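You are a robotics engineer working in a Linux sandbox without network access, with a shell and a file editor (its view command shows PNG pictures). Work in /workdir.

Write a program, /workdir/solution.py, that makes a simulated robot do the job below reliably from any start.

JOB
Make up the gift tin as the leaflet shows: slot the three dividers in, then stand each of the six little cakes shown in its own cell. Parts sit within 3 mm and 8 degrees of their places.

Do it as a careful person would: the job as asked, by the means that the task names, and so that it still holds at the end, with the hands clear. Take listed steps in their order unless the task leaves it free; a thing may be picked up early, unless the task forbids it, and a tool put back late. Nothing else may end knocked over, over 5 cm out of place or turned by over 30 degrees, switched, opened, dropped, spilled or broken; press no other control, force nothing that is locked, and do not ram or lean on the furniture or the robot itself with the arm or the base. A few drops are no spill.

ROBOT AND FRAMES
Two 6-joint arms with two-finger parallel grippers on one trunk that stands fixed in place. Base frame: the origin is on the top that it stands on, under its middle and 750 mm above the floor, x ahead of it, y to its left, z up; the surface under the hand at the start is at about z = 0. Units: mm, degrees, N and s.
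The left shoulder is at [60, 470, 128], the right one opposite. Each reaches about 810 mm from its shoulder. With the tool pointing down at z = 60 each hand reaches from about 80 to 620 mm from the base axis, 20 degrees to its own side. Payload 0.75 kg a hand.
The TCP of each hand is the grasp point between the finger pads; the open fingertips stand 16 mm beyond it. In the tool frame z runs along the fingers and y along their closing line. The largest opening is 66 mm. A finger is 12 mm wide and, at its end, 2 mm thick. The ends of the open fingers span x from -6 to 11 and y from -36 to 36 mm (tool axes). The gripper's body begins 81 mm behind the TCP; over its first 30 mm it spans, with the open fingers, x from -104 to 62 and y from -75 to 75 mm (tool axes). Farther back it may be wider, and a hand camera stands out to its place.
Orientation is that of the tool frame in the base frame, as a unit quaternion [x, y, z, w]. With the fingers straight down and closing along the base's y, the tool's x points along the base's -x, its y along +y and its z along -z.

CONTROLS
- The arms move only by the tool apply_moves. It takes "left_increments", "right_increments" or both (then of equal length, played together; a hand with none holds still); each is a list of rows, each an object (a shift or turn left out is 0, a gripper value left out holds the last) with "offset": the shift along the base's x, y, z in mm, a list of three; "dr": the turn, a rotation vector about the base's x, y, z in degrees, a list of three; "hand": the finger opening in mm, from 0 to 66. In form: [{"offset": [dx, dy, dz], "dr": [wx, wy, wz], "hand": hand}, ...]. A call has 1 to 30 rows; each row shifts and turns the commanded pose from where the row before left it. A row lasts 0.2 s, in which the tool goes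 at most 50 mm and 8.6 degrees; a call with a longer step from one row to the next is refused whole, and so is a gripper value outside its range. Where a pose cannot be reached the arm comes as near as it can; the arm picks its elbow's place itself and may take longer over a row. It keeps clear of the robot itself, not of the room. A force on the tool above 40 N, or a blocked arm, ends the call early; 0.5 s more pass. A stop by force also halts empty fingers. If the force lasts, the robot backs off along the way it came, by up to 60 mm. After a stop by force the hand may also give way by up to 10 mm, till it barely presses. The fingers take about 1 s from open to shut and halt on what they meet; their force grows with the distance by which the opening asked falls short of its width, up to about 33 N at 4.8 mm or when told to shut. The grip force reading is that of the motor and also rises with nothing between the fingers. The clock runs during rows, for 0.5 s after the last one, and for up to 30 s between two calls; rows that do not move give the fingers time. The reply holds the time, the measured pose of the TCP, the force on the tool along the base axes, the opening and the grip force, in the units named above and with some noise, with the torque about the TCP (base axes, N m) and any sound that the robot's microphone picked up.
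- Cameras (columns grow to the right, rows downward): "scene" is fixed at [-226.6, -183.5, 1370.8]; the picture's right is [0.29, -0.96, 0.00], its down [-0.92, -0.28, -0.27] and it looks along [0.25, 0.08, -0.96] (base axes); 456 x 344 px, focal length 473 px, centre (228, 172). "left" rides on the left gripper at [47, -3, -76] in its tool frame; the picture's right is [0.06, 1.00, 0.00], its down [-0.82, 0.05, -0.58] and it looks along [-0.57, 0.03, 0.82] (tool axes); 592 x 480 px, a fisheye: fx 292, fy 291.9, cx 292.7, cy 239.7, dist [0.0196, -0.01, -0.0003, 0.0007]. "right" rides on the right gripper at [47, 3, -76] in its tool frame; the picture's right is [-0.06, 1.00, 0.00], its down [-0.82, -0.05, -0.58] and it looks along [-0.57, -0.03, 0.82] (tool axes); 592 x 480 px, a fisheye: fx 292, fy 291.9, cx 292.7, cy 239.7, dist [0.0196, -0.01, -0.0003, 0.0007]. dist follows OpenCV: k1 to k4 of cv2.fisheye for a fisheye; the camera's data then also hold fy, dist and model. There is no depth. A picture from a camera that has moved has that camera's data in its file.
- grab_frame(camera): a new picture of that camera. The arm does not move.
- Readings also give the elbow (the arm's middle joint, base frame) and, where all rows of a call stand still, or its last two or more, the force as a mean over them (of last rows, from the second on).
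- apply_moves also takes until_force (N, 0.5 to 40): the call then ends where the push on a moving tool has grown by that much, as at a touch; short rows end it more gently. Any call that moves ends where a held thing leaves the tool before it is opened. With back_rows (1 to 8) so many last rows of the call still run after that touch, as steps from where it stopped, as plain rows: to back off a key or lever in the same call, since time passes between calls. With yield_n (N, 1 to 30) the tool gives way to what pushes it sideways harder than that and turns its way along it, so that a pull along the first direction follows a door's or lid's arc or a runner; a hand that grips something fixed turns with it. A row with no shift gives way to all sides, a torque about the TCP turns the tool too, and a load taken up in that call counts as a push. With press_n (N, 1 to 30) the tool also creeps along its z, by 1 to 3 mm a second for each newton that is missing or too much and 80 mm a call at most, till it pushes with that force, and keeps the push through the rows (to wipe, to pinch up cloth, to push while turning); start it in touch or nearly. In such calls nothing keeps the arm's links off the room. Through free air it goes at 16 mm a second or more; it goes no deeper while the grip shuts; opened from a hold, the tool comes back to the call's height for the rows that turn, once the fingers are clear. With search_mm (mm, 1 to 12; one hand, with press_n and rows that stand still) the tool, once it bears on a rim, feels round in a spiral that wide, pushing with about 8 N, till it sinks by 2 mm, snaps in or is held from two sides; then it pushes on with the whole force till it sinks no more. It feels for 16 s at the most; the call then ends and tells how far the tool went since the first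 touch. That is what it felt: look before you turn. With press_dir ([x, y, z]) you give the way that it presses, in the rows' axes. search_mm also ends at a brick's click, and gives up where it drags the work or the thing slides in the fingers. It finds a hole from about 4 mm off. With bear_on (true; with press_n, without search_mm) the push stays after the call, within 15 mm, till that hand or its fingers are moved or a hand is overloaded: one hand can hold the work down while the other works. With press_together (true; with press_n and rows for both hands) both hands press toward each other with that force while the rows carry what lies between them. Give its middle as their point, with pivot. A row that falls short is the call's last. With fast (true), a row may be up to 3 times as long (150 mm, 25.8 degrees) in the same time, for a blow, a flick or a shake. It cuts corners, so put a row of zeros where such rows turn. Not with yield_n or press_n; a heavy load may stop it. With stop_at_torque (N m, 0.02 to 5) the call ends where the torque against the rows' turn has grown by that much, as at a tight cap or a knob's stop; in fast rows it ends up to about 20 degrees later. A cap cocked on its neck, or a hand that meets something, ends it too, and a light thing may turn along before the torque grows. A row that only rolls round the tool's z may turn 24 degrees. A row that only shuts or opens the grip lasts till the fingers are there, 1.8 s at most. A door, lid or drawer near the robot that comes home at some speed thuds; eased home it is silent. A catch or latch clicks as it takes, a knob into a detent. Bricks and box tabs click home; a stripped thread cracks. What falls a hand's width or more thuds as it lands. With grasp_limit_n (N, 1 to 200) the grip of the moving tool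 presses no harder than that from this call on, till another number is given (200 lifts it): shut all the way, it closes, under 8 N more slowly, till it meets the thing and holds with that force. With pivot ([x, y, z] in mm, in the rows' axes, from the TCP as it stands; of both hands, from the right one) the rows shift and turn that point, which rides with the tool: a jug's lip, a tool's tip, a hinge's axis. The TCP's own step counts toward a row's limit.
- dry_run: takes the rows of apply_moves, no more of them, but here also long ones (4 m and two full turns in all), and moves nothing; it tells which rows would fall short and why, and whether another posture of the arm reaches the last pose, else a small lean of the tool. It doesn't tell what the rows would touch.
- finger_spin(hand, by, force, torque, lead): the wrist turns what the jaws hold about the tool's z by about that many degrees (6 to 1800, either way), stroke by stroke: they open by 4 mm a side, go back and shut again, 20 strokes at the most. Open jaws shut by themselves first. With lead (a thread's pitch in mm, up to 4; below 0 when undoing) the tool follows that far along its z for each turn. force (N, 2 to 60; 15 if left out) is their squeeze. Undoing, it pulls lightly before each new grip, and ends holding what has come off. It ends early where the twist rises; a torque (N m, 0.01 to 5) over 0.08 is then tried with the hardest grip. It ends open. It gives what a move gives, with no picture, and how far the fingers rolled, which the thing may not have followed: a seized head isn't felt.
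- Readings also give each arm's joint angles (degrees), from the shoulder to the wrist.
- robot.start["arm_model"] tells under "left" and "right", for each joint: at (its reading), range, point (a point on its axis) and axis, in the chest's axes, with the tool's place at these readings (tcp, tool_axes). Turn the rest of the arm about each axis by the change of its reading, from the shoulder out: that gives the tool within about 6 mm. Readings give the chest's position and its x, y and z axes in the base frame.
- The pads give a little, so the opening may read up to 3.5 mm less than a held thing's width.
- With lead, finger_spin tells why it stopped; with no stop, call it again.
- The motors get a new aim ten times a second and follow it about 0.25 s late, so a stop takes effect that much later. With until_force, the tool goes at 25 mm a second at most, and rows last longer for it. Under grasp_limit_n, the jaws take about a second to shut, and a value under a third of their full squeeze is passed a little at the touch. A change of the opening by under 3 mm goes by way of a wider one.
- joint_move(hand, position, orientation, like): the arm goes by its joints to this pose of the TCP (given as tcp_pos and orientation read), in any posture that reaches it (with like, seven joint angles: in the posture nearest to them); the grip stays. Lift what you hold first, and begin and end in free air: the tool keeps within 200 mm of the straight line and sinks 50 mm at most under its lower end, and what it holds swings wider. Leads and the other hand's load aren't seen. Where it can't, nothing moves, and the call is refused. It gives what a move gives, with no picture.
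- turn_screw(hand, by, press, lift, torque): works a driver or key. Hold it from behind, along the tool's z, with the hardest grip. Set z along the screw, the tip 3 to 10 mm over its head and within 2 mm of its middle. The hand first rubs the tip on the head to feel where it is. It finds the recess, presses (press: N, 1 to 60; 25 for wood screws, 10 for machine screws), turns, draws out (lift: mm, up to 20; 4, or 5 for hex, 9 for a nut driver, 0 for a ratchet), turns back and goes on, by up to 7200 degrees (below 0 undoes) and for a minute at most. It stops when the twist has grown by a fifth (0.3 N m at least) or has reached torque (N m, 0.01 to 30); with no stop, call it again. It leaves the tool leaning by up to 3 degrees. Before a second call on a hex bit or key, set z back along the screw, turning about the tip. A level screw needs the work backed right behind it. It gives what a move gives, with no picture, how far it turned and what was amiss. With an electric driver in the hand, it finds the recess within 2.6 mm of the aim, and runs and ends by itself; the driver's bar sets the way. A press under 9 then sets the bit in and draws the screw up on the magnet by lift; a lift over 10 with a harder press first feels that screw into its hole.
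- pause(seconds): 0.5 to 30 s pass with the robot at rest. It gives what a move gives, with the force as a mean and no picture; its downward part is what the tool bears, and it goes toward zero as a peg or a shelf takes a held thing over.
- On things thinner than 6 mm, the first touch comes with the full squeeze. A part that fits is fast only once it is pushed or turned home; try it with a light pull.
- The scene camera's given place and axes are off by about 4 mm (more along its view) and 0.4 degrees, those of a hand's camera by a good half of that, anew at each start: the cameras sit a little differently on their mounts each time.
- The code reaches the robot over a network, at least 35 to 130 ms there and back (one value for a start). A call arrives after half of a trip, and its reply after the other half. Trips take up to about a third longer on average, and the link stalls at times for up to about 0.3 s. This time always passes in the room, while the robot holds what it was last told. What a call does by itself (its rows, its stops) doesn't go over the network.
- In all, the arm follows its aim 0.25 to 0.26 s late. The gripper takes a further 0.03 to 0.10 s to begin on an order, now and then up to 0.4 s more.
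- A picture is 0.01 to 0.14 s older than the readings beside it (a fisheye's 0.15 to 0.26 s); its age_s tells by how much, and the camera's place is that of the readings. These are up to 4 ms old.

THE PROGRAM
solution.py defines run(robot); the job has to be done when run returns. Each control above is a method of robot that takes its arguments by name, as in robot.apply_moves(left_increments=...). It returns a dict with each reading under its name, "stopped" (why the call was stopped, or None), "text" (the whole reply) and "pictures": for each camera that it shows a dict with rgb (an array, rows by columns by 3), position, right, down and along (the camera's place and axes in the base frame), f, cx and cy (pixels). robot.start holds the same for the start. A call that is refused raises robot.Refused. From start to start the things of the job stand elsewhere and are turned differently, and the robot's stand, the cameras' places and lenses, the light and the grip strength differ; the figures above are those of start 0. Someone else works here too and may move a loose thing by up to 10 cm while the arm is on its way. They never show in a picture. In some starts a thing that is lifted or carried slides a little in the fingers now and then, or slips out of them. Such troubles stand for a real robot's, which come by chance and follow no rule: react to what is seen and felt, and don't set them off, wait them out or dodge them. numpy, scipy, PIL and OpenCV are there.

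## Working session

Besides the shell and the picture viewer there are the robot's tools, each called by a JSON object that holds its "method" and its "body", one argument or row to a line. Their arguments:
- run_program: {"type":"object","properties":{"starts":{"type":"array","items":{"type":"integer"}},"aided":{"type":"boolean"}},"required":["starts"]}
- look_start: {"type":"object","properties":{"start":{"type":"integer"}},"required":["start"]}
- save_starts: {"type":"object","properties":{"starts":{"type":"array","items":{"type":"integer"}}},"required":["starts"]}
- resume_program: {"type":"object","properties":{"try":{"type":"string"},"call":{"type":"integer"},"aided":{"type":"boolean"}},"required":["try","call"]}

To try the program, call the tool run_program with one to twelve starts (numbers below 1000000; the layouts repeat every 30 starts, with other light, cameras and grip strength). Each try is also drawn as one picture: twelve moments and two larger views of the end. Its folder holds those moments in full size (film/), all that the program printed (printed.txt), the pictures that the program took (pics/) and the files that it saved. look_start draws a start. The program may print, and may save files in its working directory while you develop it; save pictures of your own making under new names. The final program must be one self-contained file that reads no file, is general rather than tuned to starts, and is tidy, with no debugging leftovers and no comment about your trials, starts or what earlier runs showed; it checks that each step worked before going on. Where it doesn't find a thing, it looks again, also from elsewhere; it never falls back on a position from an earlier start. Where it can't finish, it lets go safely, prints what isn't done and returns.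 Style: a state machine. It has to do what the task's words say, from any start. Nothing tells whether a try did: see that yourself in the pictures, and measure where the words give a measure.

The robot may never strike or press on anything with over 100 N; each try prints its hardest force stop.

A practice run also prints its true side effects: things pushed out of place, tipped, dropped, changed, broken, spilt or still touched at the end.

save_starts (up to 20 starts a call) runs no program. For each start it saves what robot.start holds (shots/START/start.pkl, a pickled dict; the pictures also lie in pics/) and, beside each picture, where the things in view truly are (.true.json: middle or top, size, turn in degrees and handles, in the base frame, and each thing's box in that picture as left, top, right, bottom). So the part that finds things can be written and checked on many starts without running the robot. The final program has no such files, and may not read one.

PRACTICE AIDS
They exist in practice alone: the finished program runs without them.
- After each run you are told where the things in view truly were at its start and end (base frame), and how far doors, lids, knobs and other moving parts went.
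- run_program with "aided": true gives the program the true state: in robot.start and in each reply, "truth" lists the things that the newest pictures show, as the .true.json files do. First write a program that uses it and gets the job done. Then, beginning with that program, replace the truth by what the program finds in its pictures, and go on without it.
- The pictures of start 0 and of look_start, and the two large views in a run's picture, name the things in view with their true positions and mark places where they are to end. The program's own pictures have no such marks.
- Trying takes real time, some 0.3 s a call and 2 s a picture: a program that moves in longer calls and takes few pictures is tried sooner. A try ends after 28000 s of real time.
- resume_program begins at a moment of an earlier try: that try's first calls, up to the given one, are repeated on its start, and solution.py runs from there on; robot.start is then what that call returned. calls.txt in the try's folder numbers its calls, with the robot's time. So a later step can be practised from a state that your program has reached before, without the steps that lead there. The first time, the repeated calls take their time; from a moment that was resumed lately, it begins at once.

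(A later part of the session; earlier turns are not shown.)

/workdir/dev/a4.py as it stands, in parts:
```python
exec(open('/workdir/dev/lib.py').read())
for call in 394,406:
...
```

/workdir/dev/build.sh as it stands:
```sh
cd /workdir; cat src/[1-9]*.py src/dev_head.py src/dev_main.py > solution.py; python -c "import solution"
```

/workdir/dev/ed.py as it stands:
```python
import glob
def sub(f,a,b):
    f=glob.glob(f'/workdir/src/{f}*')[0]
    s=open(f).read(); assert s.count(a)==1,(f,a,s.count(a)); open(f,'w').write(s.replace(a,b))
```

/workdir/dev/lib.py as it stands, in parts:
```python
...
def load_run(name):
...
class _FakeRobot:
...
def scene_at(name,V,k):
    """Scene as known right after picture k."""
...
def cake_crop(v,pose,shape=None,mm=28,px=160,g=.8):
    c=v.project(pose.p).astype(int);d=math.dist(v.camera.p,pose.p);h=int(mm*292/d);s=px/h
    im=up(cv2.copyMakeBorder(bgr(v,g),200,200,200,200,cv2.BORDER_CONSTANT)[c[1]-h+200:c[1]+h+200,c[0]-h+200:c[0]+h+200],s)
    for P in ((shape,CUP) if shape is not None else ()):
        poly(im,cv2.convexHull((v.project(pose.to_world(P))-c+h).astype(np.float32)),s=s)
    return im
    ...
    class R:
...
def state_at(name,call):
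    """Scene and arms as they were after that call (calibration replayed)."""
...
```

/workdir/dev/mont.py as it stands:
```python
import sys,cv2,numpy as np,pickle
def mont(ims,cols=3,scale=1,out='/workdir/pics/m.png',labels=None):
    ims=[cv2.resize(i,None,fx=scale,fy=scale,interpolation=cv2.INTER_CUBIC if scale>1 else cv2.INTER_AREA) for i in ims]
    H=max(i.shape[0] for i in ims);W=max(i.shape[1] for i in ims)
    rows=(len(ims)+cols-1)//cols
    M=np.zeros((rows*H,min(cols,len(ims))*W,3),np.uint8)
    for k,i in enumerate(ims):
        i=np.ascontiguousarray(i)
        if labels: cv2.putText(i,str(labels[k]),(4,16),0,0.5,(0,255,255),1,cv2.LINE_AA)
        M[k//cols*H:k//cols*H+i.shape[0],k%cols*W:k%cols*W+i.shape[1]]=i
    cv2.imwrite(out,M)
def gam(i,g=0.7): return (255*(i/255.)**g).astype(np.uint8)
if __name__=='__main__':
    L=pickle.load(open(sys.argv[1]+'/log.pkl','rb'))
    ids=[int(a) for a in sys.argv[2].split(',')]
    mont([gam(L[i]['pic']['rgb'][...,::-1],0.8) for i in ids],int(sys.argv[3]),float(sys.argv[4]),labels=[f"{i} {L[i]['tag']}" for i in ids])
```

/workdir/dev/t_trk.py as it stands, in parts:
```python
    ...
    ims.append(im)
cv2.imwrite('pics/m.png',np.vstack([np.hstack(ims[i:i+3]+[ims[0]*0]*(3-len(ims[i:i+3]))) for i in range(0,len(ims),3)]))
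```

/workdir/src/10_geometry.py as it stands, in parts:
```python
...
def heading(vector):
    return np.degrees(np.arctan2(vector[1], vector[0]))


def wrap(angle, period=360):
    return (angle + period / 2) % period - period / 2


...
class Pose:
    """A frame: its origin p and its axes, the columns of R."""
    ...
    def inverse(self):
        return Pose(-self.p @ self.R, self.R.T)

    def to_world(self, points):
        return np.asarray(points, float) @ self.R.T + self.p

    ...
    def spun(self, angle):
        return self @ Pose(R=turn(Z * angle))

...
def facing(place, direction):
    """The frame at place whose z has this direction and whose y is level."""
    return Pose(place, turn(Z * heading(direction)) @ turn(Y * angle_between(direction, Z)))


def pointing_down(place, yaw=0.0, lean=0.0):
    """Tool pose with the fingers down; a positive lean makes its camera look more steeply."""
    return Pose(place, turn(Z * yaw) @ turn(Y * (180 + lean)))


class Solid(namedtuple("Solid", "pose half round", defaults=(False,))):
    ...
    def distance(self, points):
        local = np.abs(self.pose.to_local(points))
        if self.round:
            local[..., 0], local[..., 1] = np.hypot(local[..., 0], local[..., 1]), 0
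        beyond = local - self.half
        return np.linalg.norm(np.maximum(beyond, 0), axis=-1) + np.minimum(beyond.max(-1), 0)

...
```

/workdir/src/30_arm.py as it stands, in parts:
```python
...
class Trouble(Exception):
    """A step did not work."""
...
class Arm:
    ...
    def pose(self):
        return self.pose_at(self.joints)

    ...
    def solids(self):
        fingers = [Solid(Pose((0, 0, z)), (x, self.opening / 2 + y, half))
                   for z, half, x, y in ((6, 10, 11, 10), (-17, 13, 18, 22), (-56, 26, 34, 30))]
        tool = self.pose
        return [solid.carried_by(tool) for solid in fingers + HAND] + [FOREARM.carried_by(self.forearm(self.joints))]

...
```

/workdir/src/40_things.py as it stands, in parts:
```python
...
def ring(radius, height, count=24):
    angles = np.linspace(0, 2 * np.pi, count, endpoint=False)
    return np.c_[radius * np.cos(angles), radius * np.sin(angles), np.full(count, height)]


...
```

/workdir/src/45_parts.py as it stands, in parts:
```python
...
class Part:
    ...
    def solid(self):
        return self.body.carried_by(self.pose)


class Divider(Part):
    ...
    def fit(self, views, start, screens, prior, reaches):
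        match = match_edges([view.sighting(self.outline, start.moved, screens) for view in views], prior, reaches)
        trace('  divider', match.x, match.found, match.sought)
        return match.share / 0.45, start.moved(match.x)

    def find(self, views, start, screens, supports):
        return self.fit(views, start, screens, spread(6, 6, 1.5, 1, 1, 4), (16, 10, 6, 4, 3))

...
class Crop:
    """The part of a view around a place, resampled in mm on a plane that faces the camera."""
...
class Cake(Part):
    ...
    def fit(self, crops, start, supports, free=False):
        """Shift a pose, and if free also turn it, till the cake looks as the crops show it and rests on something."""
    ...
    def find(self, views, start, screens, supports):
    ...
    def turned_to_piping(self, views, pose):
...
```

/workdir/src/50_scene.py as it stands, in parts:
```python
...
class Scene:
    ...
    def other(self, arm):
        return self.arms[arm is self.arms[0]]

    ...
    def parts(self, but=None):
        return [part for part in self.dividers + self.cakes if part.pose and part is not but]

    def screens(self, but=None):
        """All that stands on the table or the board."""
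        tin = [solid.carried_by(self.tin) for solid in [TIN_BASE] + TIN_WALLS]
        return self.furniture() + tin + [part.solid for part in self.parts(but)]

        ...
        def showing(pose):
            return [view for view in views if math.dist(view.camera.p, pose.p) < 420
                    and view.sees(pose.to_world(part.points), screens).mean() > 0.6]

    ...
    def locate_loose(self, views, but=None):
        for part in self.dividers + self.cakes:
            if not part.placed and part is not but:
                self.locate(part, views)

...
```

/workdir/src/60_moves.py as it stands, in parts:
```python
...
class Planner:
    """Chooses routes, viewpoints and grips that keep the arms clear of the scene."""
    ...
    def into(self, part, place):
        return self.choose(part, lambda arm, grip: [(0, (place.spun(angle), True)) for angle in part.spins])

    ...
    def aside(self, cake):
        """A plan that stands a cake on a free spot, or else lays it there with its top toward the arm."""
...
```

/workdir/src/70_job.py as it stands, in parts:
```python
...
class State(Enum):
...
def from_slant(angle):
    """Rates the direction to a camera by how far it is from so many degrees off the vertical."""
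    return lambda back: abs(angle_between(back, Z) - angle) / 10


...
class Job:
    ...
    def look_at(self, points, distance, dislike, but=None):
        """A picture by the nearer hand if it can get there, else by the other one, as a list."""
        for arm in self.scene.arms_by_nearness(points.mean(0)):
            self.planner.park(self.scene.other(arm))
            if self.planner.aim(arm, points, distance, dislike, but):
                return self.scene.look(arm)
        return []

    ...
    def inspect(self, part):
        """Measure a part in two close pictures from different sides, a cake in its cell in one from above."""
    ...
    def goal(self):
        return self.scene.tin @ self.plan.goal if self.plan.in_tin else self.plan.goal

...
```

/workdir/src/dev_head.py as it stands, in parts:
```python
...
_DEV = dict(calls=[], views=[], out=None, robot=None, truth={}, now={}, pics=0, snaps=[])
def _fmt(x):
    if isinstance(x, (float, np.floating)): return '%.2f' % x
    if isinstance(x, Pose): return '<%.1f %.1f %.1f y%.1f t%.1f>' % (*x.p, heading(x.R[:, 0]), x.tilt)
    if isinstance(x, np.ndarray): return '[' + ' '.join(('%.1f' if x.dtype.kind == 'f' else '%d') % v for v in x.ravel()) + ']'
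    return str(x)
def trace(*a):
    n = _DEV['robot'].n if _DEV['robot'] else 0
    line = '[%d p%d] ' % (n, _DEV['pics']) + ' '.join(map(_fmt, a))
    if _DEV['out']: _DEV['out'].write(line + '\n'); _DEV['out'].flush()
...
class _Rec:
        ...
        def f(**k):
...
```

```bash
cd /workdir && cat > dev/e.py <<'E'
from ed import sub
sub('60',"(here, halfway, goal), (90, 170)","(here, halfway, goal), (0, 90, 170)")
E
cd dev && python e.py; cd ..; grep -n "pink" runs/024_start14/trace.txt | grep -v STATE | cut -c1-200 | sed -n '8,60p'; grep "GRIP\|PLAN" runs/024_start14/trace.txt | grep -v STATE; grep -i "lemon\|GRIP \|PLAN" runs/024_start20/trace.txt | grep  "TRUE\|GRIP \|PLAN" | grep -v STATE | cut -c1-200
```

```text
299:[141 p46]   cake pink fondant 1 0.191/0 0.235/46 0.005/90 0.273/90 0.939/97 0.911/97
300:[141 p46]  locate pink fondant <30.5 -58.4 21.2 y0.5 t96.9> -> <30.3 -58.9 18.3 y-30.2 t97.3> 1.34
325:[144 p47]   cake pink fondant 1 0.781/0 0.736/9 0.648/62 0.869/100 0.975/95 0.767/99
326:[144 p47]  locate pink fondant <30.3 -58.9 18.3 y-30.2 t97.3> -> <26.9 -66.6 16.4 y-50.3 t95.0> 1.39
331:[146 p48]   cake pink fondant 2 0.839/0 0.807/9 0.729/73 0.756/79 0.965/95 0.797/96
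332:[146 p48]  locate pink fondant <26.9 -66.6 16.4 y-50.3 t95.0> -> <26.2 -65.6 16.3 y57.4 t95.3> 1.38
346:[146 p48] MISFIT pink fondant 236.50 <-194.8 -133.6 -11.7 y57.5 t95.3>
348:[146 p48]  choose pink fondant 27.33 1566
352:[151 p49]  track pink fondant <26.6 -65.8 16.4 y57.4 t95.3> [0.4 -0.2 0.1 0.0 0.0 0.0] 1.39
360:[158 p50]    TRUE pink fondant cake [123 -226 24] -124 102
362:[158 p50] HELD pink fondant 0.00
364:[158 p50]  track pink fondant <132.7 -216.6 67.3 y111.0 t97.0> [-3.1 -0.7 0.3 -0.2 -0.8 -0.1] 0.65
365:[158 p50] TROUBLE the pink fondant did not come along
368:[159 p51] HELD pink fondant 0.00
370:[159 p51]  track pink fondant <132.2 -216.3 67.4 y112.4 t96.9> [-3.2 -0.3 0.2 -0.2 -0.6 -0.1] 0.61
376:[163 p52]   cake pink fondant 1 0.855/0 0.864/26 0.343/146 0.701/100 0.781/103 0.939/100
377:[163 p52]  locate pink fondant <135.4 -216.0 25.0 y115.4 t96.9> -> <124.3 -224.4 24.5 y23.8 t99.5> 1.34
382:[166 p53]   cake pink fondant 2 0.862/0 0.829/5 0.775/62 0.642/81 0.933/95 0.961/98
383:[166 p53]  locate pink fondant <124.3 -224.4 24.5 y23.8 t99.5> -> <124.3 -224.5 24.2 y15.7 t97.8> 1.37
409:[166 p53] MISFIT pink fondant 308.32 <-96.3 -292.9 -3.8 y15.8 t97.8>
411:[166 p53]  choose pink fondant 17.42 2692
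424:[178 p54]  track pink fondant <128.3 -217.5 24.0 y15.7 t97.8> [4.0 7.0 -0.2 0.0 0.0 0.0] 1.20
425:[178 p54] TROUBLE the pink fondant is no longer where it was
434:[185 p56]   cake pink fondant 1 0.872/0 0.901/47 0.405/124 0.669/106 0.826/101 0.959/99
435:[185 p56]  locate pink fondant <128.3 -217.5 24.0 y15.7 t97.8> -> <123.7 -223.8 24.0 y62.4 t99.5> 1.37
461:[185 p56] MISFIT pink fondant 307.78 <-95.6 -292.5 -4.0 y62.7 t99.5>
463:[185 p56]  choose pink fondant 17.16 2774
479:[196 p57]    TRUE pink fondant cake [123 -226 24] -123 102
484:[196 p57]   cake pink fondant 1 0.878/0 0.887/29 0.770/64 0.695/77 0.812/104 0.953/95
485:[196 p57]  locate pink fondant <123.7 -223.8 24.0 y62.4 t99.5> -> <123.6 -224.3 24.6 y-16.2 t94.9> 1.36
491:[198 p58]   cake pink fondant 2 0.861/0 0.821/5 0.773/61 0.651/79 0.924/97 0.962/97
492:[198 p58]  locate pink fondant <123.6 -224.3 24.6 y-16.2 t94.9> -> <123.6 -224.4 24.3 y55.8 t96.9> 1.37
521:[198 p58] MISFIT pink fondant 308.93 <-96.3 -293.5 -3.7 y55.9 t96.9>
523:[198 p58]  choose pink fondant 15.41 2206
538:[210 p59]  track pink fondant <126.9 -219.4 24.1 y55.8 t96.9> [3.3 5.0 -0.2 0.0 0.0 0.0] 1.21
547:[219 p60]    TRUE pink fondant cake [124 -226 24] -121 102
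549:[219 p60]  track pink fondant <129.3 -216.0 24.3 y55.8 t96.9> [2.3 3.4 0.2 0.0 0.0 0.0] 1.25
550:[219 p60] TROUBLE the pink fondant is no longer where it was
558:[224 p61]    TRUE pink fondant cake [123 -226 24] -126 102
565:[226 p62]   cake pink fondant 1 0.861/0 0.858/26 0.363/141 0.707/88 0.870/100 0.895/99
566:[226 p62]  locate pink fondant <129.3 -216.0 24.3 y55.8 t96.9> -> <124.0 -224.6 23.7 y2.3 t99.4> 1.28
588:[226 p62] MISFIT pink fondant 308.63 <-95.6 -293.4 -4.3 y2.5 t99.4>
590:[226 p62]  choose pink fondant 17.41 2208
606:[238 p63]    TRUE pink fondant cake [125 -226 24] -126 102
617:[238 p63]  track pink fondant <124.0 -224.6 24.8 y2.3 t99.4> [0.0 0.0 1.1 0.0 0.0 0.0] 0.00
618:[238 p63] TROUBLE the pink fondant is no longer where it was
[30 p13] PLAN left <194.6 171.3 39.7 y179.8 t177.6> 28 <191.6 3.7 44.0 y90.0 t180.0> <191.6 6.8 25.0 y90.0 t0.0>
[36 p14] GRIP 1.30 28.50 [-0.3 1.1 -1.0 0.1 -0.0 -0.0]
[73 p26] PLAN left <217.0 272.3 38.8 y180.0 t179.8> 28 <216.7 -21.1 44.0 y179.9 t180.0> <191.6 -21.0 25.0 y179.9 t0.0>
[80 p27] GRIP 1.30 29.20 [0.7 0.4 -0.4 0.2 0.2 0.1]
[112 p37] PLAN left <217.0 222.2 38.8 y179.9 t179.7> 28 <216.9 38.3 44.0 y179.9 t180.0> <191.8 38.3 25.0 y179.9 t0.0>
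[118 p38] GRIP 1.30 28.70 [0.5 0.1 0.3 -0.1 -0.3 0.2]
[146 p48] PLAN right <35.4 -70.5 25.8 y138.2 t155.0> 48 <138.8 -205.4 33.8 y-150.0 t155.0> <131.2 -212.7 24.4 y129.2 t95.3>
[154 p49] GRIP 33.20 1.30 [0.3 0.8 0.0 0.1 -0.0 0.1]
[166 p53] PLAN right <120.6 -226.9 33.8 y-136.2 t125.0> 48 <85.6 -264.7 31.5 y-60.0 t145.0> <91.2 -272.6 27.2 y-55.0 t16.9>
[185 p56] PLAN right <120.0 -226.2 33.7 y-136.0 t125.0> 48 <85.5 -264.6 31.7 y-60.0 t145.0> <91.2 -272.6 27.3 y-63.0 t17.7>
[198 p58] PLAN right <119.9 -226.6 33.8 y-137.5 t125.0> 48 <90.3 -223.1 31.4 y-90.0 t145.0> <91.2 -232.6 27.2 y-91.6 t16.5>
[226 p62] PLAN right <120.2 -226.9 33.4 y-137.8 t125.0> 48 <90.3 -222.9 31.6 y-90.0 t145.0> <91.2 -232.6 27.3 y-79.5 t17.7>
[35 p15] PLAN left <313.6 116.5 38.6 y-179.7 t177.3> 28 <343.2 -19.9 44.0 y90.1 t180.0> <343.3 -48.8 25.0 y90.1 t0.0>
[42 p16] GRIP 1.70 23.30 [-0.0 -0.5 -0.5 -0.3 -0.1 0.3]
[78 p26] PLAN left <372.8 166.7 36.9 y-180.0 t160.1> 28 <313.2 -76.4 42.0 y0.1 t160.0> <343.6 -76.4 25.0 y0.1 t0.0>
[84 p27] GRIP 1.40 23.50 [0.8 -0.2 0.0 0.1 -0.3 0.2]
[118 p37] PLAN left <323.5 216.3 39.0 y-180.0 t179.9> 28 <325.5 -18.0 44.0 y-179.7 t180.0> <344.4 -17.9 25.0 y0.3 t0.0>
[125 p38] GRIP 1.40 22.80 [0.7 0.7 0.1 -0.1 -0.1 0.2]
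[162 p50] PLAN right <450.1 -120.2 32.6 y164.3 t165.0> 48 <374.4 11.7 36.4 y-89.5 t165.0> <374.4 11.7 28.0 y-179.5 t0.0>
[169 p51] GRIP 28.60 3.90 [-0.2 -1.5 0.2 -0.1 -0.0 0.3]
[194 p58] PLAN right <200.8 -253.5 27.8 y180.0 t180.0> 52 <377.0 -49.5 39.5 y135.5 t180.0> <374.8 -47.3 28.0 y-44.5 t0.0>
[204 p59] GRIP 32.40 5.40 [0.8 0.7 -0.7 0.1 -0.1 0.1]
[227 p64] PLAN right <378.0 -47.1 39.4 y-135.0 t180.0> 39 <376.9 -49.1 39.5 y135.5 t180.0> <374.7 -47.0 28.0 y-89.5 t0.0>
[233 p65] GRIP 32.90 3.00 [-1.0 -0.4 0.1 -0.2 0.2 -0.0]
[255 p72] PLAN right <407.9 -257.7 35.4 y-150.0 t180.0> 52 <377.5 -108.0 39.5 y135.6 t180.0> <375.3 -105.8 28.0 y-74.4 t0.0>
[263 p73] GRIP 32.90 5.20 [0.2 -0.9 -0.5 -0.2 -0.0 0.1]
[285 p79] PLAN right <170.4 -135.8 24.2 y3.6 t145.0> 48 <175.0 -109.2 23.3 y180.0 t125.0> <183.1 -109.2 17.6 y8.1 t7.6>
[291 p80] GRIP 28.60 3.20 [-0.6 -0.7 -0.5 -0.1 0.1 0.2]
[295 p81]    TRUE lemon fondant cake [179 -104 66] 101 9
[303 p82]    TRUE lemon fondant cake [178 -103 16] 100 0
[305 p83] PLAN right <182.6 -105.6 24.3 y-171.1 t180.0> 48 <317.2 11.3 36.0 y-179.6 t180.0> <314.1 11.3 28.0 y0.4 t0.0>
[311 p84] GRIP 28.80 3.00 [0.8 0.3 0.2 -0.0 -0.0 0.1]
[314 p85]    TRUE lemon fondant cake [313 17 73] 90 1
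[321 p86]    TRUE lemon fondant cake [312 17 33] 91 0
[327 p87]    TRUE lemon fondant cake [311 16 35] 90 0
[331 p88]    TRUE lemon fondant cake [310 16 28] 90 0
[334 p89]    TRUE lemon fondant cake [312 16 28] 90 0
[340 p90]    TRUE lemon fondant cake [312 14 28] 91 0
[345 p92] PLAN right <347.3 -241.2 35.6 y-135.0 t180.0> 52 <317.7 -50.2 39.5 y135.4 t180.0> <315.5 -48.0 28.0 y-89.6 t0.0>
[352 p93] GRIP 32.20 3.30 [0.1 -0.1 0.4 0.3 -0.1 -0.2]
[373 p99] PLAN right <346.2 -324.3 35.8 y-150.0 t180.0> 52 <318.3 -108.3 39.5 y135.5 t180.0> <316.1 -106.1 28.0 y-74.5 t0.0>
[387 p103] PLAN right <400.0 -313.2 35.8 y-150.0 t180.0> 52 <318.4 -108.3 39.5 y135.6 t180.0> <316.2 -106.1 28.0 y-74.4 t0.0>
[394 p104] GRIP 32.60 5.30 [-0.3 0.4 -0.5 0.0 0.1 -0.4]
```

```bash
cd /workdir && cat > dev/t_roll.py <<'E'
exec(open('/workdir/dev/lib.py').read())
ims=[]
def roll(p): return wrap(math.degrees(math.atan2(p.R[2,0],p.R[2,1])),90)
for run,name,kk in (('024_start14','pink fondant',[(47,48),(49,),(52,53),(54,),(55,56),(57,58),(61,62)]),('024_start20','lemon fondant',[(78,79),(80,)])):
  calls,V=load_run(run)
  for ks in kk:
    for k in ks: sc=scene_at(run,V,k)
    p=sc.by[name];vs=[V[k] for k in ks];q,pose=p.find(vs,p.pose,sc.screens(p),sc.solids(p))
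    crops=[Crop(v,pose.p,sc.screens(p)) for v in vs]
    print(run,ks,_fmt(pose),'axis',round(heading(pose.R[:,2])),'roll',round(roll(pose)),'piping',round(roll(p.turned_to_piping(vs,pose))),[ '%d:%.3f'%(roll(f[1]),f[0]*.7) for f in (p.fit(crops,pose.spun(a),sc.solids(p),True) for a in (0,22,45,67))])
    ims+=[cake_crop(v,pose,p.flavour.shape,px=130) for v in vs]
ims=[cv2.resize(i,(260,260)) for i in ims];ims+=[ims[0]*0]*(-len(ims)%5)
cv2.imwrite('pics/m.png',np.vstack([np.hstack(ims[i:i+5]) for i in range(0,len(ims),5)]))
E
python dev/t_roll.py
```

```text
024_start14 (47, 48) <26.2 -65.6 16.3 y57.4 t95.3> axis -177 roll -7 piping 11 ['-7:0.965', '-5:0.964', '44:0.955', '-8:0.964']
024_start14 (49,) <26.3 -65.7 16.5 y78.7 t92.8> axis -179 roll -12 piping -18 ['-11:0.977', '3:0.975', '5:0.971', '-16:0.969']
024_start14 (52, 53) <124.3 -224.5 24.2 y15.6 t97.8> axis -121 roll 7 piping 37 ['8:0.969', '9:0.968', '32:0.964', '5:0.968']
024_start14 (54,) <124.7 -223.2 23.7 y57.6 t0.0> axis 0 roll 0 piping 0 ['15:0.841', '13:0.840', '-16:0.836', '24:0.840']
024_start14 (55, 56) <123.7 -223.8 23.9 y56.0 t99.4> axis -122 roll 0 piping 21 ['-3:0.959', '6:0.963', '-33:0.959', '-30:0.960']
024_start14 (57, 58) <123.6 -224.4 24.3 y55.0 t96.9> axis -122 roll 0 piping 12 ['6:0.968', '8:0.967', '37:0.965', '2:0.966']
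024_start14 (61, 62) <123.9 -224.4 23.8 y2.2 t99.1> axis -122 roll 13 piping 25 ['7:0.945', '38:0.971', '39:0.969', '0:0.963']Traceback (most recent call last):
  File "/workdir/dev/t_roll.py", line 11, in <module>
    ims+=[cake_crop(v,pose,p.flavour.shape,px=130) for v in vs]
          ~~~~~~~~~^^^^^^^^^^^^^^^^^^^^^^^^^^^^^^^
  File "<string>", line 59, in cake_crop
  File "<string>", line 20, in up
cv2.error: OpenCV(4.12.0) /io/opencv/modules/imgproc/src/resize.cpp:4208: error: (-215:Assertion failed) !ssize.empty() in function 'resize'
```

View /workdir/pics/m.png

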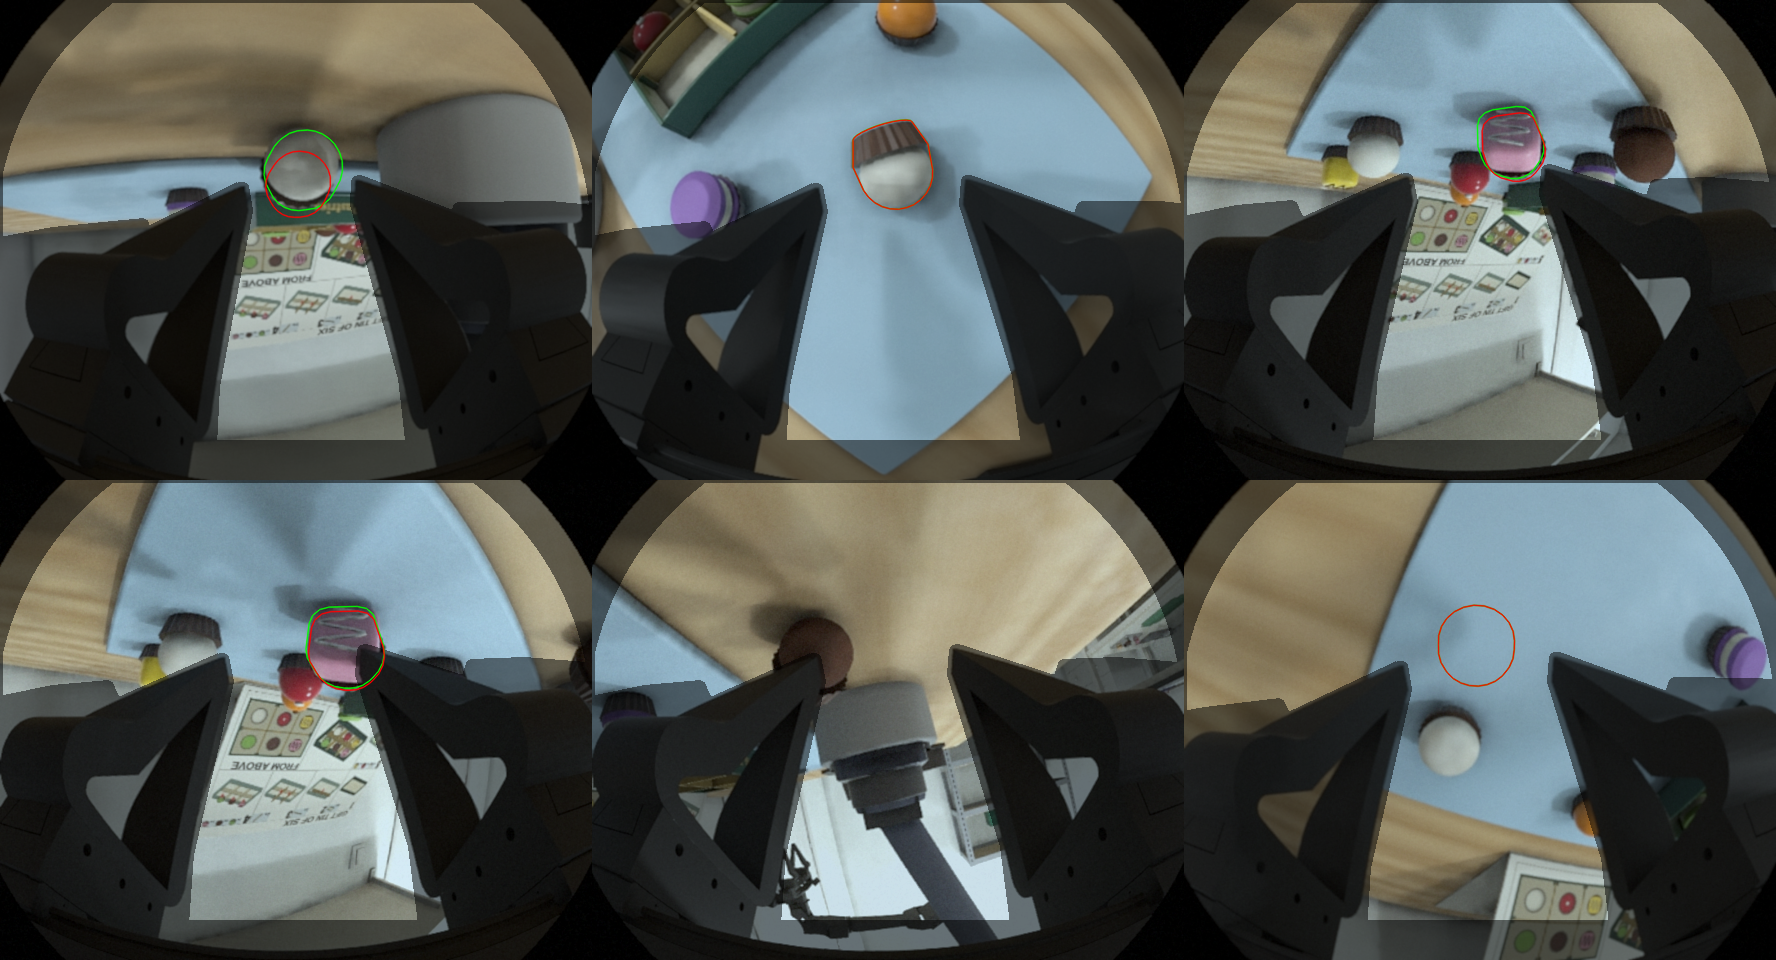

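```bash
cd /workdir && cat > dev/e.py <<'E'
from ed import sub
sub('45','''        A soft fondant is held by its paper cup, and a tipped cake across its axis.
''','''        The fingers close on opposite sides, or on top and bottom. A soft fondant is held by its paper cup.
''')
sub('45','''            cornerwise = abs(wrap(heading(grip.R[:, 1]), 90)) * self.square
            if cornerwise < 20 or tipped:
                yield abs(lean) / 25 + cornerwise / 5 + (3 * (yaw % 90 > 0) + (yaw % 180 > 0)) * tipped, grip
''','''            x, y, endwise = np.abs(grip.R[:, 1])
            skew = np.degrees(np.arccos(min(max(endwise, max(x, y) if self.square else math.hypot(x, y)), 1)))
            if skew < (20 if self.square else 35):
                yield abs(lean) / 25 + skew / 5 + endwise, grip
''')
sub('45','''        return max(fits, key=first)

    def track(''','''        quality, pose = max(fits, key=first)
        return quality, facing(pose.p, pose.R[:, 2]) if pose.tilt > 60 else pose

    def track(''')
sub('30','''        if not touching:
            q = self.joints
''','''        q = self.joints
        if not touching and np.abs(q - path[-1]).max() < 4:
''')
E
cd dev && python e.py; cd ..; sed -n '/tour/,$p' runs/026_start0/trace.txt | cut -c1-200; sed -n '/\[9[0-9] p/p' runs/024_start0/trace.txt | cut -c1-180 | head -70
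```

```text
[3 p0] tour <152.7 -251.4 198.3 y-90.6 t179.4> <151.5 -249.9 203.9 y-90.3 t179.2> [0.3 -0.3 -0.0 0.1 -0.0 -0.0] [0.3 -0.3 -0.0 -0.0 -0.0 -0.0]
[4 p0] tour <300.4 -299.6 150.2 y-89.9 t179.8> <300.6 -297.8 156.9 y-89.7 t178.6> [0.1 -0.4 0.2 0.1 -0.2 -0.1] [0.1 -0.4 0.2 0.1 -0.1 -0.1]
[5 p0] tour <247.5 -447.9 249.7 y-89.7 t179.5> <249.1 -448.9 253.9 y-89.7 t178.8> [-0.5 0.4 -0.4 0.1 0.1 -0.5] [-0.4 0.2 -0.3 -0.0 0.0 -0.3]
[6 p0] tour <152.2 -249.0 199.0 y-90.2 t179.7> <152.4 -248.4 205.1 y-90.1 t178.9> [-0.1 -0.3 -0.1 0.1 0.1 -0.2] [-0.1 -0.3 -0.1 0.1 0.1 -0.2]
[7 p0] short <-19.4 -61.4 201.9 y-89.8 t179.7> <-19.4 -60.0 211.9 y-89.9 t178.2> [0.0 -0.1 -0.0 -0.1 -0.3 0.1] [-0.0 -0.0 -0.1 -0.0 -0.3 0.1]
[8 p0] pause <-19.4 -61.2 202.2 y-89.8 t179.8> <-19.4 -60.0 211.9 y-89.9 t178.2> [0.0 -0.1 0.0 -0.1 -0.3 0.1] [-0.0 -0.0 -0.1 -0.0 -0.3 0.1]
[9 p0] tour <150.5 -249.7 200.5 y-90.1 t179.4> <150.8 -248.0 205.0 y-90.1 t178.6> [-0.2 0.2 -0.2 0.3 0.1 -0.3] [-0.1 0.2 -0.2 0.2 0.1 -0.2]
[10 p0] tour <300.3 -300.8 149.1 y-90.3 t179.5> <301.7 -298.4 155.3 y-90.0 t178.9> [0.3 -0.1 -0.1 -0.1 -0.2 0.1] [0.2 -0.0 -0.1 -0.0 -0.1 -0.1]
[11 p0] tour <250.4 -450.0 249.2 y-89.6 t179.5> <250.6 -449.1 254.1 y-89.7 t178.9> [-0.1 0.2 -0.4 0.2 0.4 0.0] [-0.0 0.1 -0.3 0.2 0.3 0.1]
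[12 p0] tour <151.0 -250.0 200.4 y-90.0 t179.5> <149.9 -248.3 205.8 y-90.1 t178.9> [0.3 -0.3 0.1 0.1 -0.2 0.4] [0.3 -0.3 0.0 0.1 -0.2 0.3]
[13 p0] tour <149.9 -250.5 201.7 y-90.2 t179.4> <148.9 -248.3 205.4 y-90.0 t178.5> [0.2 0.3 -0.1 0.2 0.0 0.1] [0.3 -0.0 -0.0 0.1 -0.1 0.2]
[14 p0] tour <300.6 -297.0 149.3 y-89.9 t179.8> <300.5 -297.1 155.6 y-90.0 t178.7> [-0.2 -0.6 0.5 0.2 -0.2 -0.2] [-0.1 -0.5 0.4 0.1 -0.1 -0.0]
[15 p0] tour <248.3 -449.5 250.6 y-90.2 t179.7> <248.2 -449.8 253.1 y-90.1 t178.9> [-0.4 0.0 0.2 0.2 -0.0 -0.5] [-0.3 -0.1 0.2 0.2 -0.1 -0.3]
[16 p0] tour <151.2 -249.0 197.8 y-90.1 t179.6> <150.7 -249.7 203.6 y-90.0 t178.9> [-0.0 -0.6 0.2 0.0 0.1 -0.2] [-0.0 -0.6 0.2 0.1 0.1 -0.2]
[16 p0] real 195.49 cpu 10.13
[90 p30]  aim left [209.6 304.6 20.0] 3.21 <192.9 319.0 204.6 y150.0 t170.0> True
[92 p31] look l [0.0 0.0 0.0 0.1 2.9 0.3 0.2 0.0 -0.1] [86 0] [92 0]
[93 p31]  aim right [39.1 -375.3 20.0] 7.25 <68.0 -291.0 188.6 y-105.0 t155.0> True
[95 p32] look r [-0.1 0.0 -0.0 0.2 0.3 0.2 -0.0 0.1 -0.1] [55 118] [89 131]
[95 p32]   outline [-0.4 -0.3 -0.0 -1.5 -0.5 -4.1] [123] [130]
[95 p32]   outline [0.1 0.0 -0.0 -1.5 -0.6 -4.0] [123] [130]
[95 p32]   cake pink fondant 1 1.015/0
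[95 p32]  locate pink fondant <90.2 -238.5 24.0 y-85.3 t0.0> -> <90.3 -238.5 24.0 y-87.2 t0.0> 1.45
[95 p32]   outline [-1.3 -0.5 -0.0 -0.0 -1.3 -1.7] [69] [110]
[95 p32]   outline [-4.4 0.9 0.0 -0.0 -0.3 -1.5] [70] [110]
[95 p32]   cake chocolate truffle 1 0.820/0 0.899/72 0.649/77 0.887/80 0.927/78 0.875/77
[95 p32]  locate chocolate truffle <38.6 -127.7 17.5 y176.5 t79.8> -> <38.1 -127.9 17.6 y173.4 t77.6> 1.32
[95 p32]   outline [-0.5 0.2 -0.0 -0.0 -3.1 -1.7] [84] [84]
[95 p32]   outline [0.9 -0.6 -0.0 0.0 -3.4 -1.8] [84] [84]
[95 p32]   cake coconut ball 1 0.995/0
[95 p32]  locate coconut ball <187.2 -242.8 24.0 y0.0 t0.0> -> <188.1 -243.5 24.0 y-0.0 t0.0> 1.42
[95 p32]   outline [-0.4 -1.1 -0.0 -0.0 0.0 0.5] [90] [130]
[95 p32]   outline [-0.7 0.6 0.0 -0.0 0.7 2.9] [105] [130]
[95 p32]   cake purple macaron 1 0.949/0 0.935/25 0.825/68 0.822/73 0.815/81 0.846/78
[95 p32]  locate purple macaron <118.5 -181.6 24.0 y0.0 t0.0> -> <117.8 -180.9 23.9 y-0.0 t0.0> 1.36
[95 p32]   outline [-1.3 -1.2 -0.0 -0.0 2.8 -3.3] [74] [113]
[95 p32]   outline [-0.3 0.5 0.0 0.0 2.9 -2.2] [74] [113]
[95 p32]   cake raspberry dome 1 0.993/0
[95 p32]  locate raspberry dome <193.3 -184.0 24.0 y0.0 t0.0> -> <193.2 -183.2 23.9 y-0.0 t0.0> 1.42
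[96 p32]  aim left [39.6 304.7 20.0] 4.32 <155.0 308.8 269.9 y180.0 t155.0> True
[98 p33] look l [-0.0 0.3 0.0 0.7 0.1 0.5 -0.2 0.0 0.1] [88 114] [95 154]
[98 p33]   divider [-1.2 -0.2 0.6 0.7 -0.2 0.1] [103] [120]
[98 p33]  locate short divider None -> <190.2 229.8 21.6 y0.1 t0.7> 1.91
[98 p33] TROUBLE the short divider is nowhere to be seen
[98 p33] STATE RECOVER short divider
[98 p33] STATE FIND short divider
[98 p33]  aim left [190.2 229.8 21.6] 2.79 <186.1 187.6 121.4 y-90.0 t145.0> True
```

```bash
cd /workdir && grep -v "outline\|cake \|locate .*\(fondant\|truffle\|ball\|macaron\|dome\)" runs/024_start0/trace.txt | sed -n '1,/98 p33/p' | cut -c1-170 | grep -v "stage\|look \|HELD\|ALIGN" | head -110
```

```text
[0 p0] STATE PREPARE None
[4 p2] STATE SURVEY None
[5 p3] BOARD <189.4 -35.4 0.0 y-0.0 t0.0>
[9 p5]  aim left [-0.0 0.0 20.0] 7.35 <80.9 75.1 193.0 y45.0 t145.0> True
[17 p8]  aim right [-0.0 0.0 20.0] 7.34 <80.9 -72.4 188.6 y-45.0 t145.0> True
[20 p9] stand [-0.7 9.4] [14 24 24 0 0 28] [14 28 28 0 0 28]
[20 p9]   divider [2.6 -0.2 1.4 0.2 0.5 0.1] [149 112 108 72] [156 120 160 116]
[20 p9]  locate long divider None -> <189.9 129.4 22.4 y-179.9 t0.5> 1.78
[20 p9]   divider [-0.9 0.2 1.9 -1.5 0.3 -0.3] [115 78] [120 120]
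[20 p9]   divider [-1.7 0.5 -0.6 0.5 0.3 0.3] [85] [120]
[20 p9]   divider [0.0 2.6 0.3 0.0 -0.1 -0.2] [38 28] [38 39]
[20 p9]  locate short divider None -> <218.9 129.9 21.3 y0.2 t0.1> 1.90
[20 p9]   divider [-0.9 0.2 1.9 -1.5 0.3 -0.3] [115 78] [120 120]
[20 p9]   divider [-1.7 0.5 -0.6 0.5 0.3 0.3] [85] [120]
[20 p9]  locate short divider None -> <189.5 178.7 22.9 y-0.0 t1.5> 1.79
[20 p9] STATE READ_LEAFLET None
[20 p9]  aim left [359.4 4.5 0.0] 12.52 <262.7 8.6 158.3 y180.0 t145.0> True
[22 p10] leaflet 1.81 <358.3 -21.4 0.0 y-4.0 t0.0> [-3.9 -8.3 -0.9] [146] [148]
[23 p10]  aim right [375.6 -158.0 61.9] 2.70 <295.1 -164.0 154.3 y180.0 t130.0> True
[25 p11]   panel pink fondant 0.02
[25 p11]   panel chocolate truffle 0.03
[25 p11]   panel green macaron 0.03
[25 p11]   panel lemon fondant 0.04
[25 p11]   panel raspberry dome 0.06
[25 p11]   panel coconut ball 0.01
[25 p11] STATE NEXT_PART None
[25 p11] STATE FIND long divider
[26 p11]  aim left [189.9 129.4 22.4] 4.66 <185.8 87.2 122.3 y-90.0 t145.0> True
[28 p12]   divider [0.1 0.1 -1.7 -1.2 0.0 -0.2] [103] [141]
[28 p12]  locate long divider <189.9 129.4 22.4 y-179.9 t0.5> -> <189.8 129.2 20.7 y179.8 t1.2> 1.62
[28 p12]  aim left [189.8 129.2 20.7] 7.40 <139.7 120.0 102.9 y-165.0 t160.0> True
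[30 p13]   divider [-0.3 -0.1 0.3 0.1 -0.5 0.2] [96 87] [121 121]
[30 p13]  locate long divider <189.8 129.2 20.7 y179.8 t1.2> -> <190.1 129.3 21.0 y-179.9 t1.0> 1.68
[30 p13]   divider [1.1 0.1 -0.4 0.1 0.7 1.0] [97 85] [120 120]
[30 p13]  locate short divider <189.5 178.7 22.9 y-0.0 t1.5> -> <190.6 178.8 22.6 y1.0 t1.7> 1.69
[30 p13] STATE CHECK_FIT long divider
[30 p13] MISFIT long divider 117.18 <164.9 -0.2 -4.0 y90.1 t1.0>
[30 p13] STATE CHOOSE_GRIP long divider
[30 p13]  choose long divider 1.81 158
[30 p13] PLAN left <193.2 129.0 40.0 y-179.9 t179.0> 28 <189.8 -38.8 44.0 y90.0 t180.0> <189.8 -35.7 25.0 y90.0 t0.0>
[30 p13] STATE PICK long divider
[35 p14]   divider [-0.2 -0.2 -0.0 -0.1 0.0 -0.3] [79] [79]
[35 p14]  track long divider <190.4 129.5 21.0 y179.7 t1.1> [0.2 0.2 0.0 0.1 -0.0 -0.3] 2.22
[39 p14] GRIP 1.20 32.90 [0.6 -0.0 0.3 0.2 -0.2 0.1]
[39 p14] STATE CARRY long divider
[41 p14] STATE SLOT_IN long divider
[41 p14]  aim right [189.9 -35.6 58.0] 4.73 <277.3 -79.1 161.0 y-30.0 t130.0> True
[44 p15]    TRUE long divider [188 -44 72] 90 1
[44 p15]    TRUE short divider [190 170 21] 180 0
[44 p15]    TRUE short divider [190 220 21] 180 0
[45 p16]   divider [-0.4 -0.1 0.8 0.1 -0.1 0.2] [58 106] [94 144]
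[45 p16]  track long divider <188.0 -36.1 72.6 y89.9 t0.5> [0.1 -0.4 0.8 0.1 0.1 0.2] 1.53
[51 p17]    TRUE long divider [189 -45 56] 90 2
[52 p18]   divider [0.1 0.1 0.9 -0.1 -0.1 0.0] [44 107] [92 144]
[52 p18]  track long divider <188.9 -36.5 57.9 y89.9 t2.2> [-0.1 0.1 0.9 0.1 -0.1 0.0] 1.42
[58 p19]    TRUE long divider [190 -42 40] 90 0
[58 p19]    TRUE gift tin [190 -43 22] -90 0
[59 p20]   divider [-0.1 0.0 0.6 -0.2 -0.1 0.0] [54 96] [85 126]
[59 p20]  track long divider <189.6 -34.2 41.7 y89.9 t0.1> [-0.0 -0.1 0.6 0.1 -0.2 0.0] 1.58
[59 p20] DIPPED 1.39 [-0.2 -0.0 16.7 -0.1 -0.1 -0.2]
[60 p20] STATE RELEASE long divider
[63 p20] STATE FIND long divider
[64 p20]  aim right [189.6 -34.0 25.0] 3.98 <229.8 -27.9 120.4 y-0.0 t145.0> True
[66 p21]    TRUE long divider [190 -42 25] 90 0
[66 p21]   divider [1.3 -1.1 -0.1 0.0 -0.0 -0.2] [59] [64]
[66 p21]  locate long divider <189.6 -34.0 25.0 y90.1 t0.0> -> <190.7 -32.7 24.9 y89.9 t0.0> 2.05
[66 p21]  aim right [190.7 -32.7 24.9] 8.35 <150.5 -38.7 120.3 y180.0 t145.0> True
[69 p22]   divider [0.3 0.7 -0.7 0.1 -0.6 -0.6] [58 56] [66 66]
[69 p22]  locate long divider <190.7 -32.7 24.9 y89.9 t0.0> -> <190.0 -32.4 24.2 y89.3 t0.6> 1.92
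[69 p22]   divider [0.0 0.0 0.0 0.0 0.0 0.0] [0 0] [73 120]
[69 p22]  locate short divider <218.9 129.9 21.3 y0.2 t0.1> -> <218.9 129.9 21.3 y0.2 t0.1> 0.00
[69 p22]   divider [2.8 -0.0 -0.1 0.0 -0.6 3.1] [42] [75]
[69 p22]  locate short divider <190.6 178.8 22.6 y1.0 t1.7> -> <193.4 178.8 22.4 y4.1 t1.4> 1.24
[69 p22] STATE CHECK_FIT long divider
[69 p22] MISFIT long divider 1.84 <1.0 -0.3 -0.8 y-0.7 t0.6>
[69 p22] STATE NEXT_PART long divider
[69 p22] STATE FIND short divider
[69 p22]  aim right [189.4 -35.4 0.0] 5.78 <175.6 -57.7 269.4 y-135.0 t175.0> True
[71 p23]  aim right [209.4 -35.4 20.0] 4.39 <303.8 -96.9 266.0 y150.0 t155.0> True
[73 p24]  aim right [39.4 -35.3 20.0] 5.90 <146.5 -70.3 266.0 y165.0 t155.0> True
[75 p25]   divider [-3.2 -1.7 -0.2 0.4 0.1 -3.2] [45] [80]
[75 p25]  locate short divider <193.4 178.8 22.4 y4.1 t1.4> -> <190.4 176.8 22.2 y0.9 t1.2> 1.25
[75 p25]  aim right [209.2 -205.4 20.0] 4.31 <316.4 -240.4 266.0 y165.0 t155.0> True
[78 p26]  aim left [209.5 134.6 20.0] 4.43 <319.9 168.4 269.9 y-165.0 t155.0> True
[80 p27]   divider [-4.2 2.7 0.1 0.4 0.1 -0.7] [98] [120]
[80 p27]  locate short divider <190.4 176.8 22.2 y0.9 t1.2> -> <186.2 179.5 22.3 y0.1 t0.9> 1.81
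[81 p27]  aim right [39.2 -205.3 20.0] 3.57 <151.8 -211.3 266.0 y180.0 t155.0> True
[84 p28]  aim left [39.5 134.7 20.0] 4.88 <62.3 166.0 283.8 y60.0 t170.0> True
[86 p29]   divider [3.5 -0.6 0.2 0.6 -0.1 0.1] [100] [120]
[86 p29]  locate short divider <186.2 179.5 22.3 y0.1 t0.9> -> <189.6 178.9 22.5 y0.2 t0.6> 1.85
[87 p29]  aim right [209.1 -375.4 20.0] 3.55 <251.0 -392.9 286.8 y165.0 t170.0> True
[90 p30]  aim left [209.6 304.6 20.0] 3.21 <192.9 319.0 204.6 y150.0 t170.0> True
[93 p31]  aim right [39.1 -375.3 20.0] 7.25 <68.0 -291.0 188.6 y-105.0 t155.0> True
[96 p32]  aim left [39.6 304.7 20.0] 4.32 <155.0 308.8 269.9 y180.0 t155.0> True
```

```bash
cd /workdir && cat > dev/e.py <<'E'
from ed import sub
sub('50','''            return part.find(showing(pose), pose, screens, self.solids(part))
''','''            quality, pose = part.find(showing(pose), pose, screens, self.solids(part))
            apart = all(np.median(other.solid.distance(pose.to_world(part.points))) > 3 for other in self.parts(part))
            return quality * apart, pose
''')
sub('70','''        for spot in [last_seen] + spots:
            if part.pose and self.inspect(part):
                return State.CHECK_FIT
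            scene.locate_loose(self.look_at(spot + ring(110, 0, 12), 270, from_slant(10), part))
        raise Trouble(f"the {part.name} is nowhere to be seen")
''','''        while not (part.pose and self.inspect(part)):
            if not spots:
                raise Trouble(f"the {part.name} is nowhere to be seen")
            scene.locate_loose(self.look_at(spots.pop(0) + ring(110, 0, 12), 270, from_slant(10), part))
        return State.CHECK_FIT
''')
sub('70','''        spots = sorted((spot for spot in spots if spot[0] > -60), key=lambda spot: math.dist(spot, last_seen))
''','''        spots = sorted([last_seen, *spots[spots[:, 0] > -60]], key=lambda spot: math.dist(spot, last_seen))
''')
sub('45','''        level = Pose(self.pose.to_world(-3.5 * Z * self.square)).spun(heading(self.pose.R[:, 2 if tipped else 0]))
        for yaw, lean in itertools.product(range(0, 360, 15), self.LEANS):
            grip = self.pose.inverse() @ level @ pointing_down((0, 0, 0), yaw, lean) @ Pose(-self.HELD_AT)
''','''        facing_to = heading(self.pose.R[:, 2 if tipped else 0])
        heights = ((0, -3.5), (3, 2), (6, 7)) if self.square else ((0, 0),)
        for (cost, height), yaw, lean in itertools.product(heights, range(0, 360, 15), self.LEANS):
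            tool = pointing_down(self.pose.to_world(Z * height), facing_to + yaw, lean) @ Pose(-self.HELD_AT)
            grip = self.pose.inverse() @ tool
''')
sub('45',"yield abs(lean) / 25 + skew / 5","yield cost + abs(lean) / 25 + skew / 5")
sub('45',"A soft fondant is held by its paper cup.","A soft fondant is best held by its paper cup.")
E
cd dev && python e.py; cd ..; sh dev/build.sh; cat > dev/a4.py <<'E'
exec(open('/workdir/dev/lib.py').read())
for run,call,name in (('024_start3',285,'raspberry dome'),('024_start3',317,'coconut ball'),('024_start14',146,'pink fondant'),('024_start14',166,'pink fondant')):
  sc=state_at(run,call);pl=Planner(sc);p=sc.by[name]
  if p.pose.tilt>60: p.pose=facing(p.pose.p,p.pose.R[:,2])
  _DEV['out']=sys.stdout;t=time.time()
  P=p.pose.tilt<5 and pl.into(p,p.place) or pl.aside(p)
  if P: trace(P.arm.side,p.pose,heading(p.pose.R[:,2]),p.pose@P.grip,P.opening,P.goal@P.grip,P.goal,P.grip.R[:,1],time.time()-t)
  _DEV['out']=None
E
python dev/a4.py
```

```text
[0 p0]  choose raspberry dome 6.52 1311
[0 p0] right <-65.8 -69.9 15.9 y-0.0 t0.0> 0.00 <-65.8 -69.9 27.9 y-165.0 t165.0> 52 <-29.5 0.0 39.9 y-135.0 t165.0> <-29.5 0.0 28.0 y30.0 t0.0> [-0.3 1.0 0.0] 10.36
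[0 p0]  choose coconut ball 25.58 1184
[0 p0] right <22.5 -78.2 16.7 y-2.7 t103.0> 177.28 <22.3 -84.2 27.0 y87.3 t165.0> 52 <189.4 -212.2 36.2 y150.0 t180.0> <186.7 -210.6 24.7 y11.8 t102.6> [0.2 0.0 -1.0] 9.99
[0 p0]  choose pink fondant 36.00 1983
[0 p0] right <26.9 -66.6 16.4 y3.3 t95.0> -176.65 <26.7 -72.3 26.6 y108.3 t165.0> 48 <32.0 -114.4 29.9 y-150.0 t165.0> <31.3 -112.6 18.4 y39.3 t101.8> [0.1 -0.3 -1.0] 13.45
[0 p0]  choose pink fondant 19.15 4750
[0 p0] right <124.3 -224.4 24.5 y63.8 t99.5> -116.17 <127.2 -218.6 36.6 y-116.2 t180.0> 48 <131.2 -206.1 36.1 y-90.0 t180.0> <131.2 -212.7 24.0 y90.0 t99.5> [0.0 -1.0 -0.0] 23.31
```

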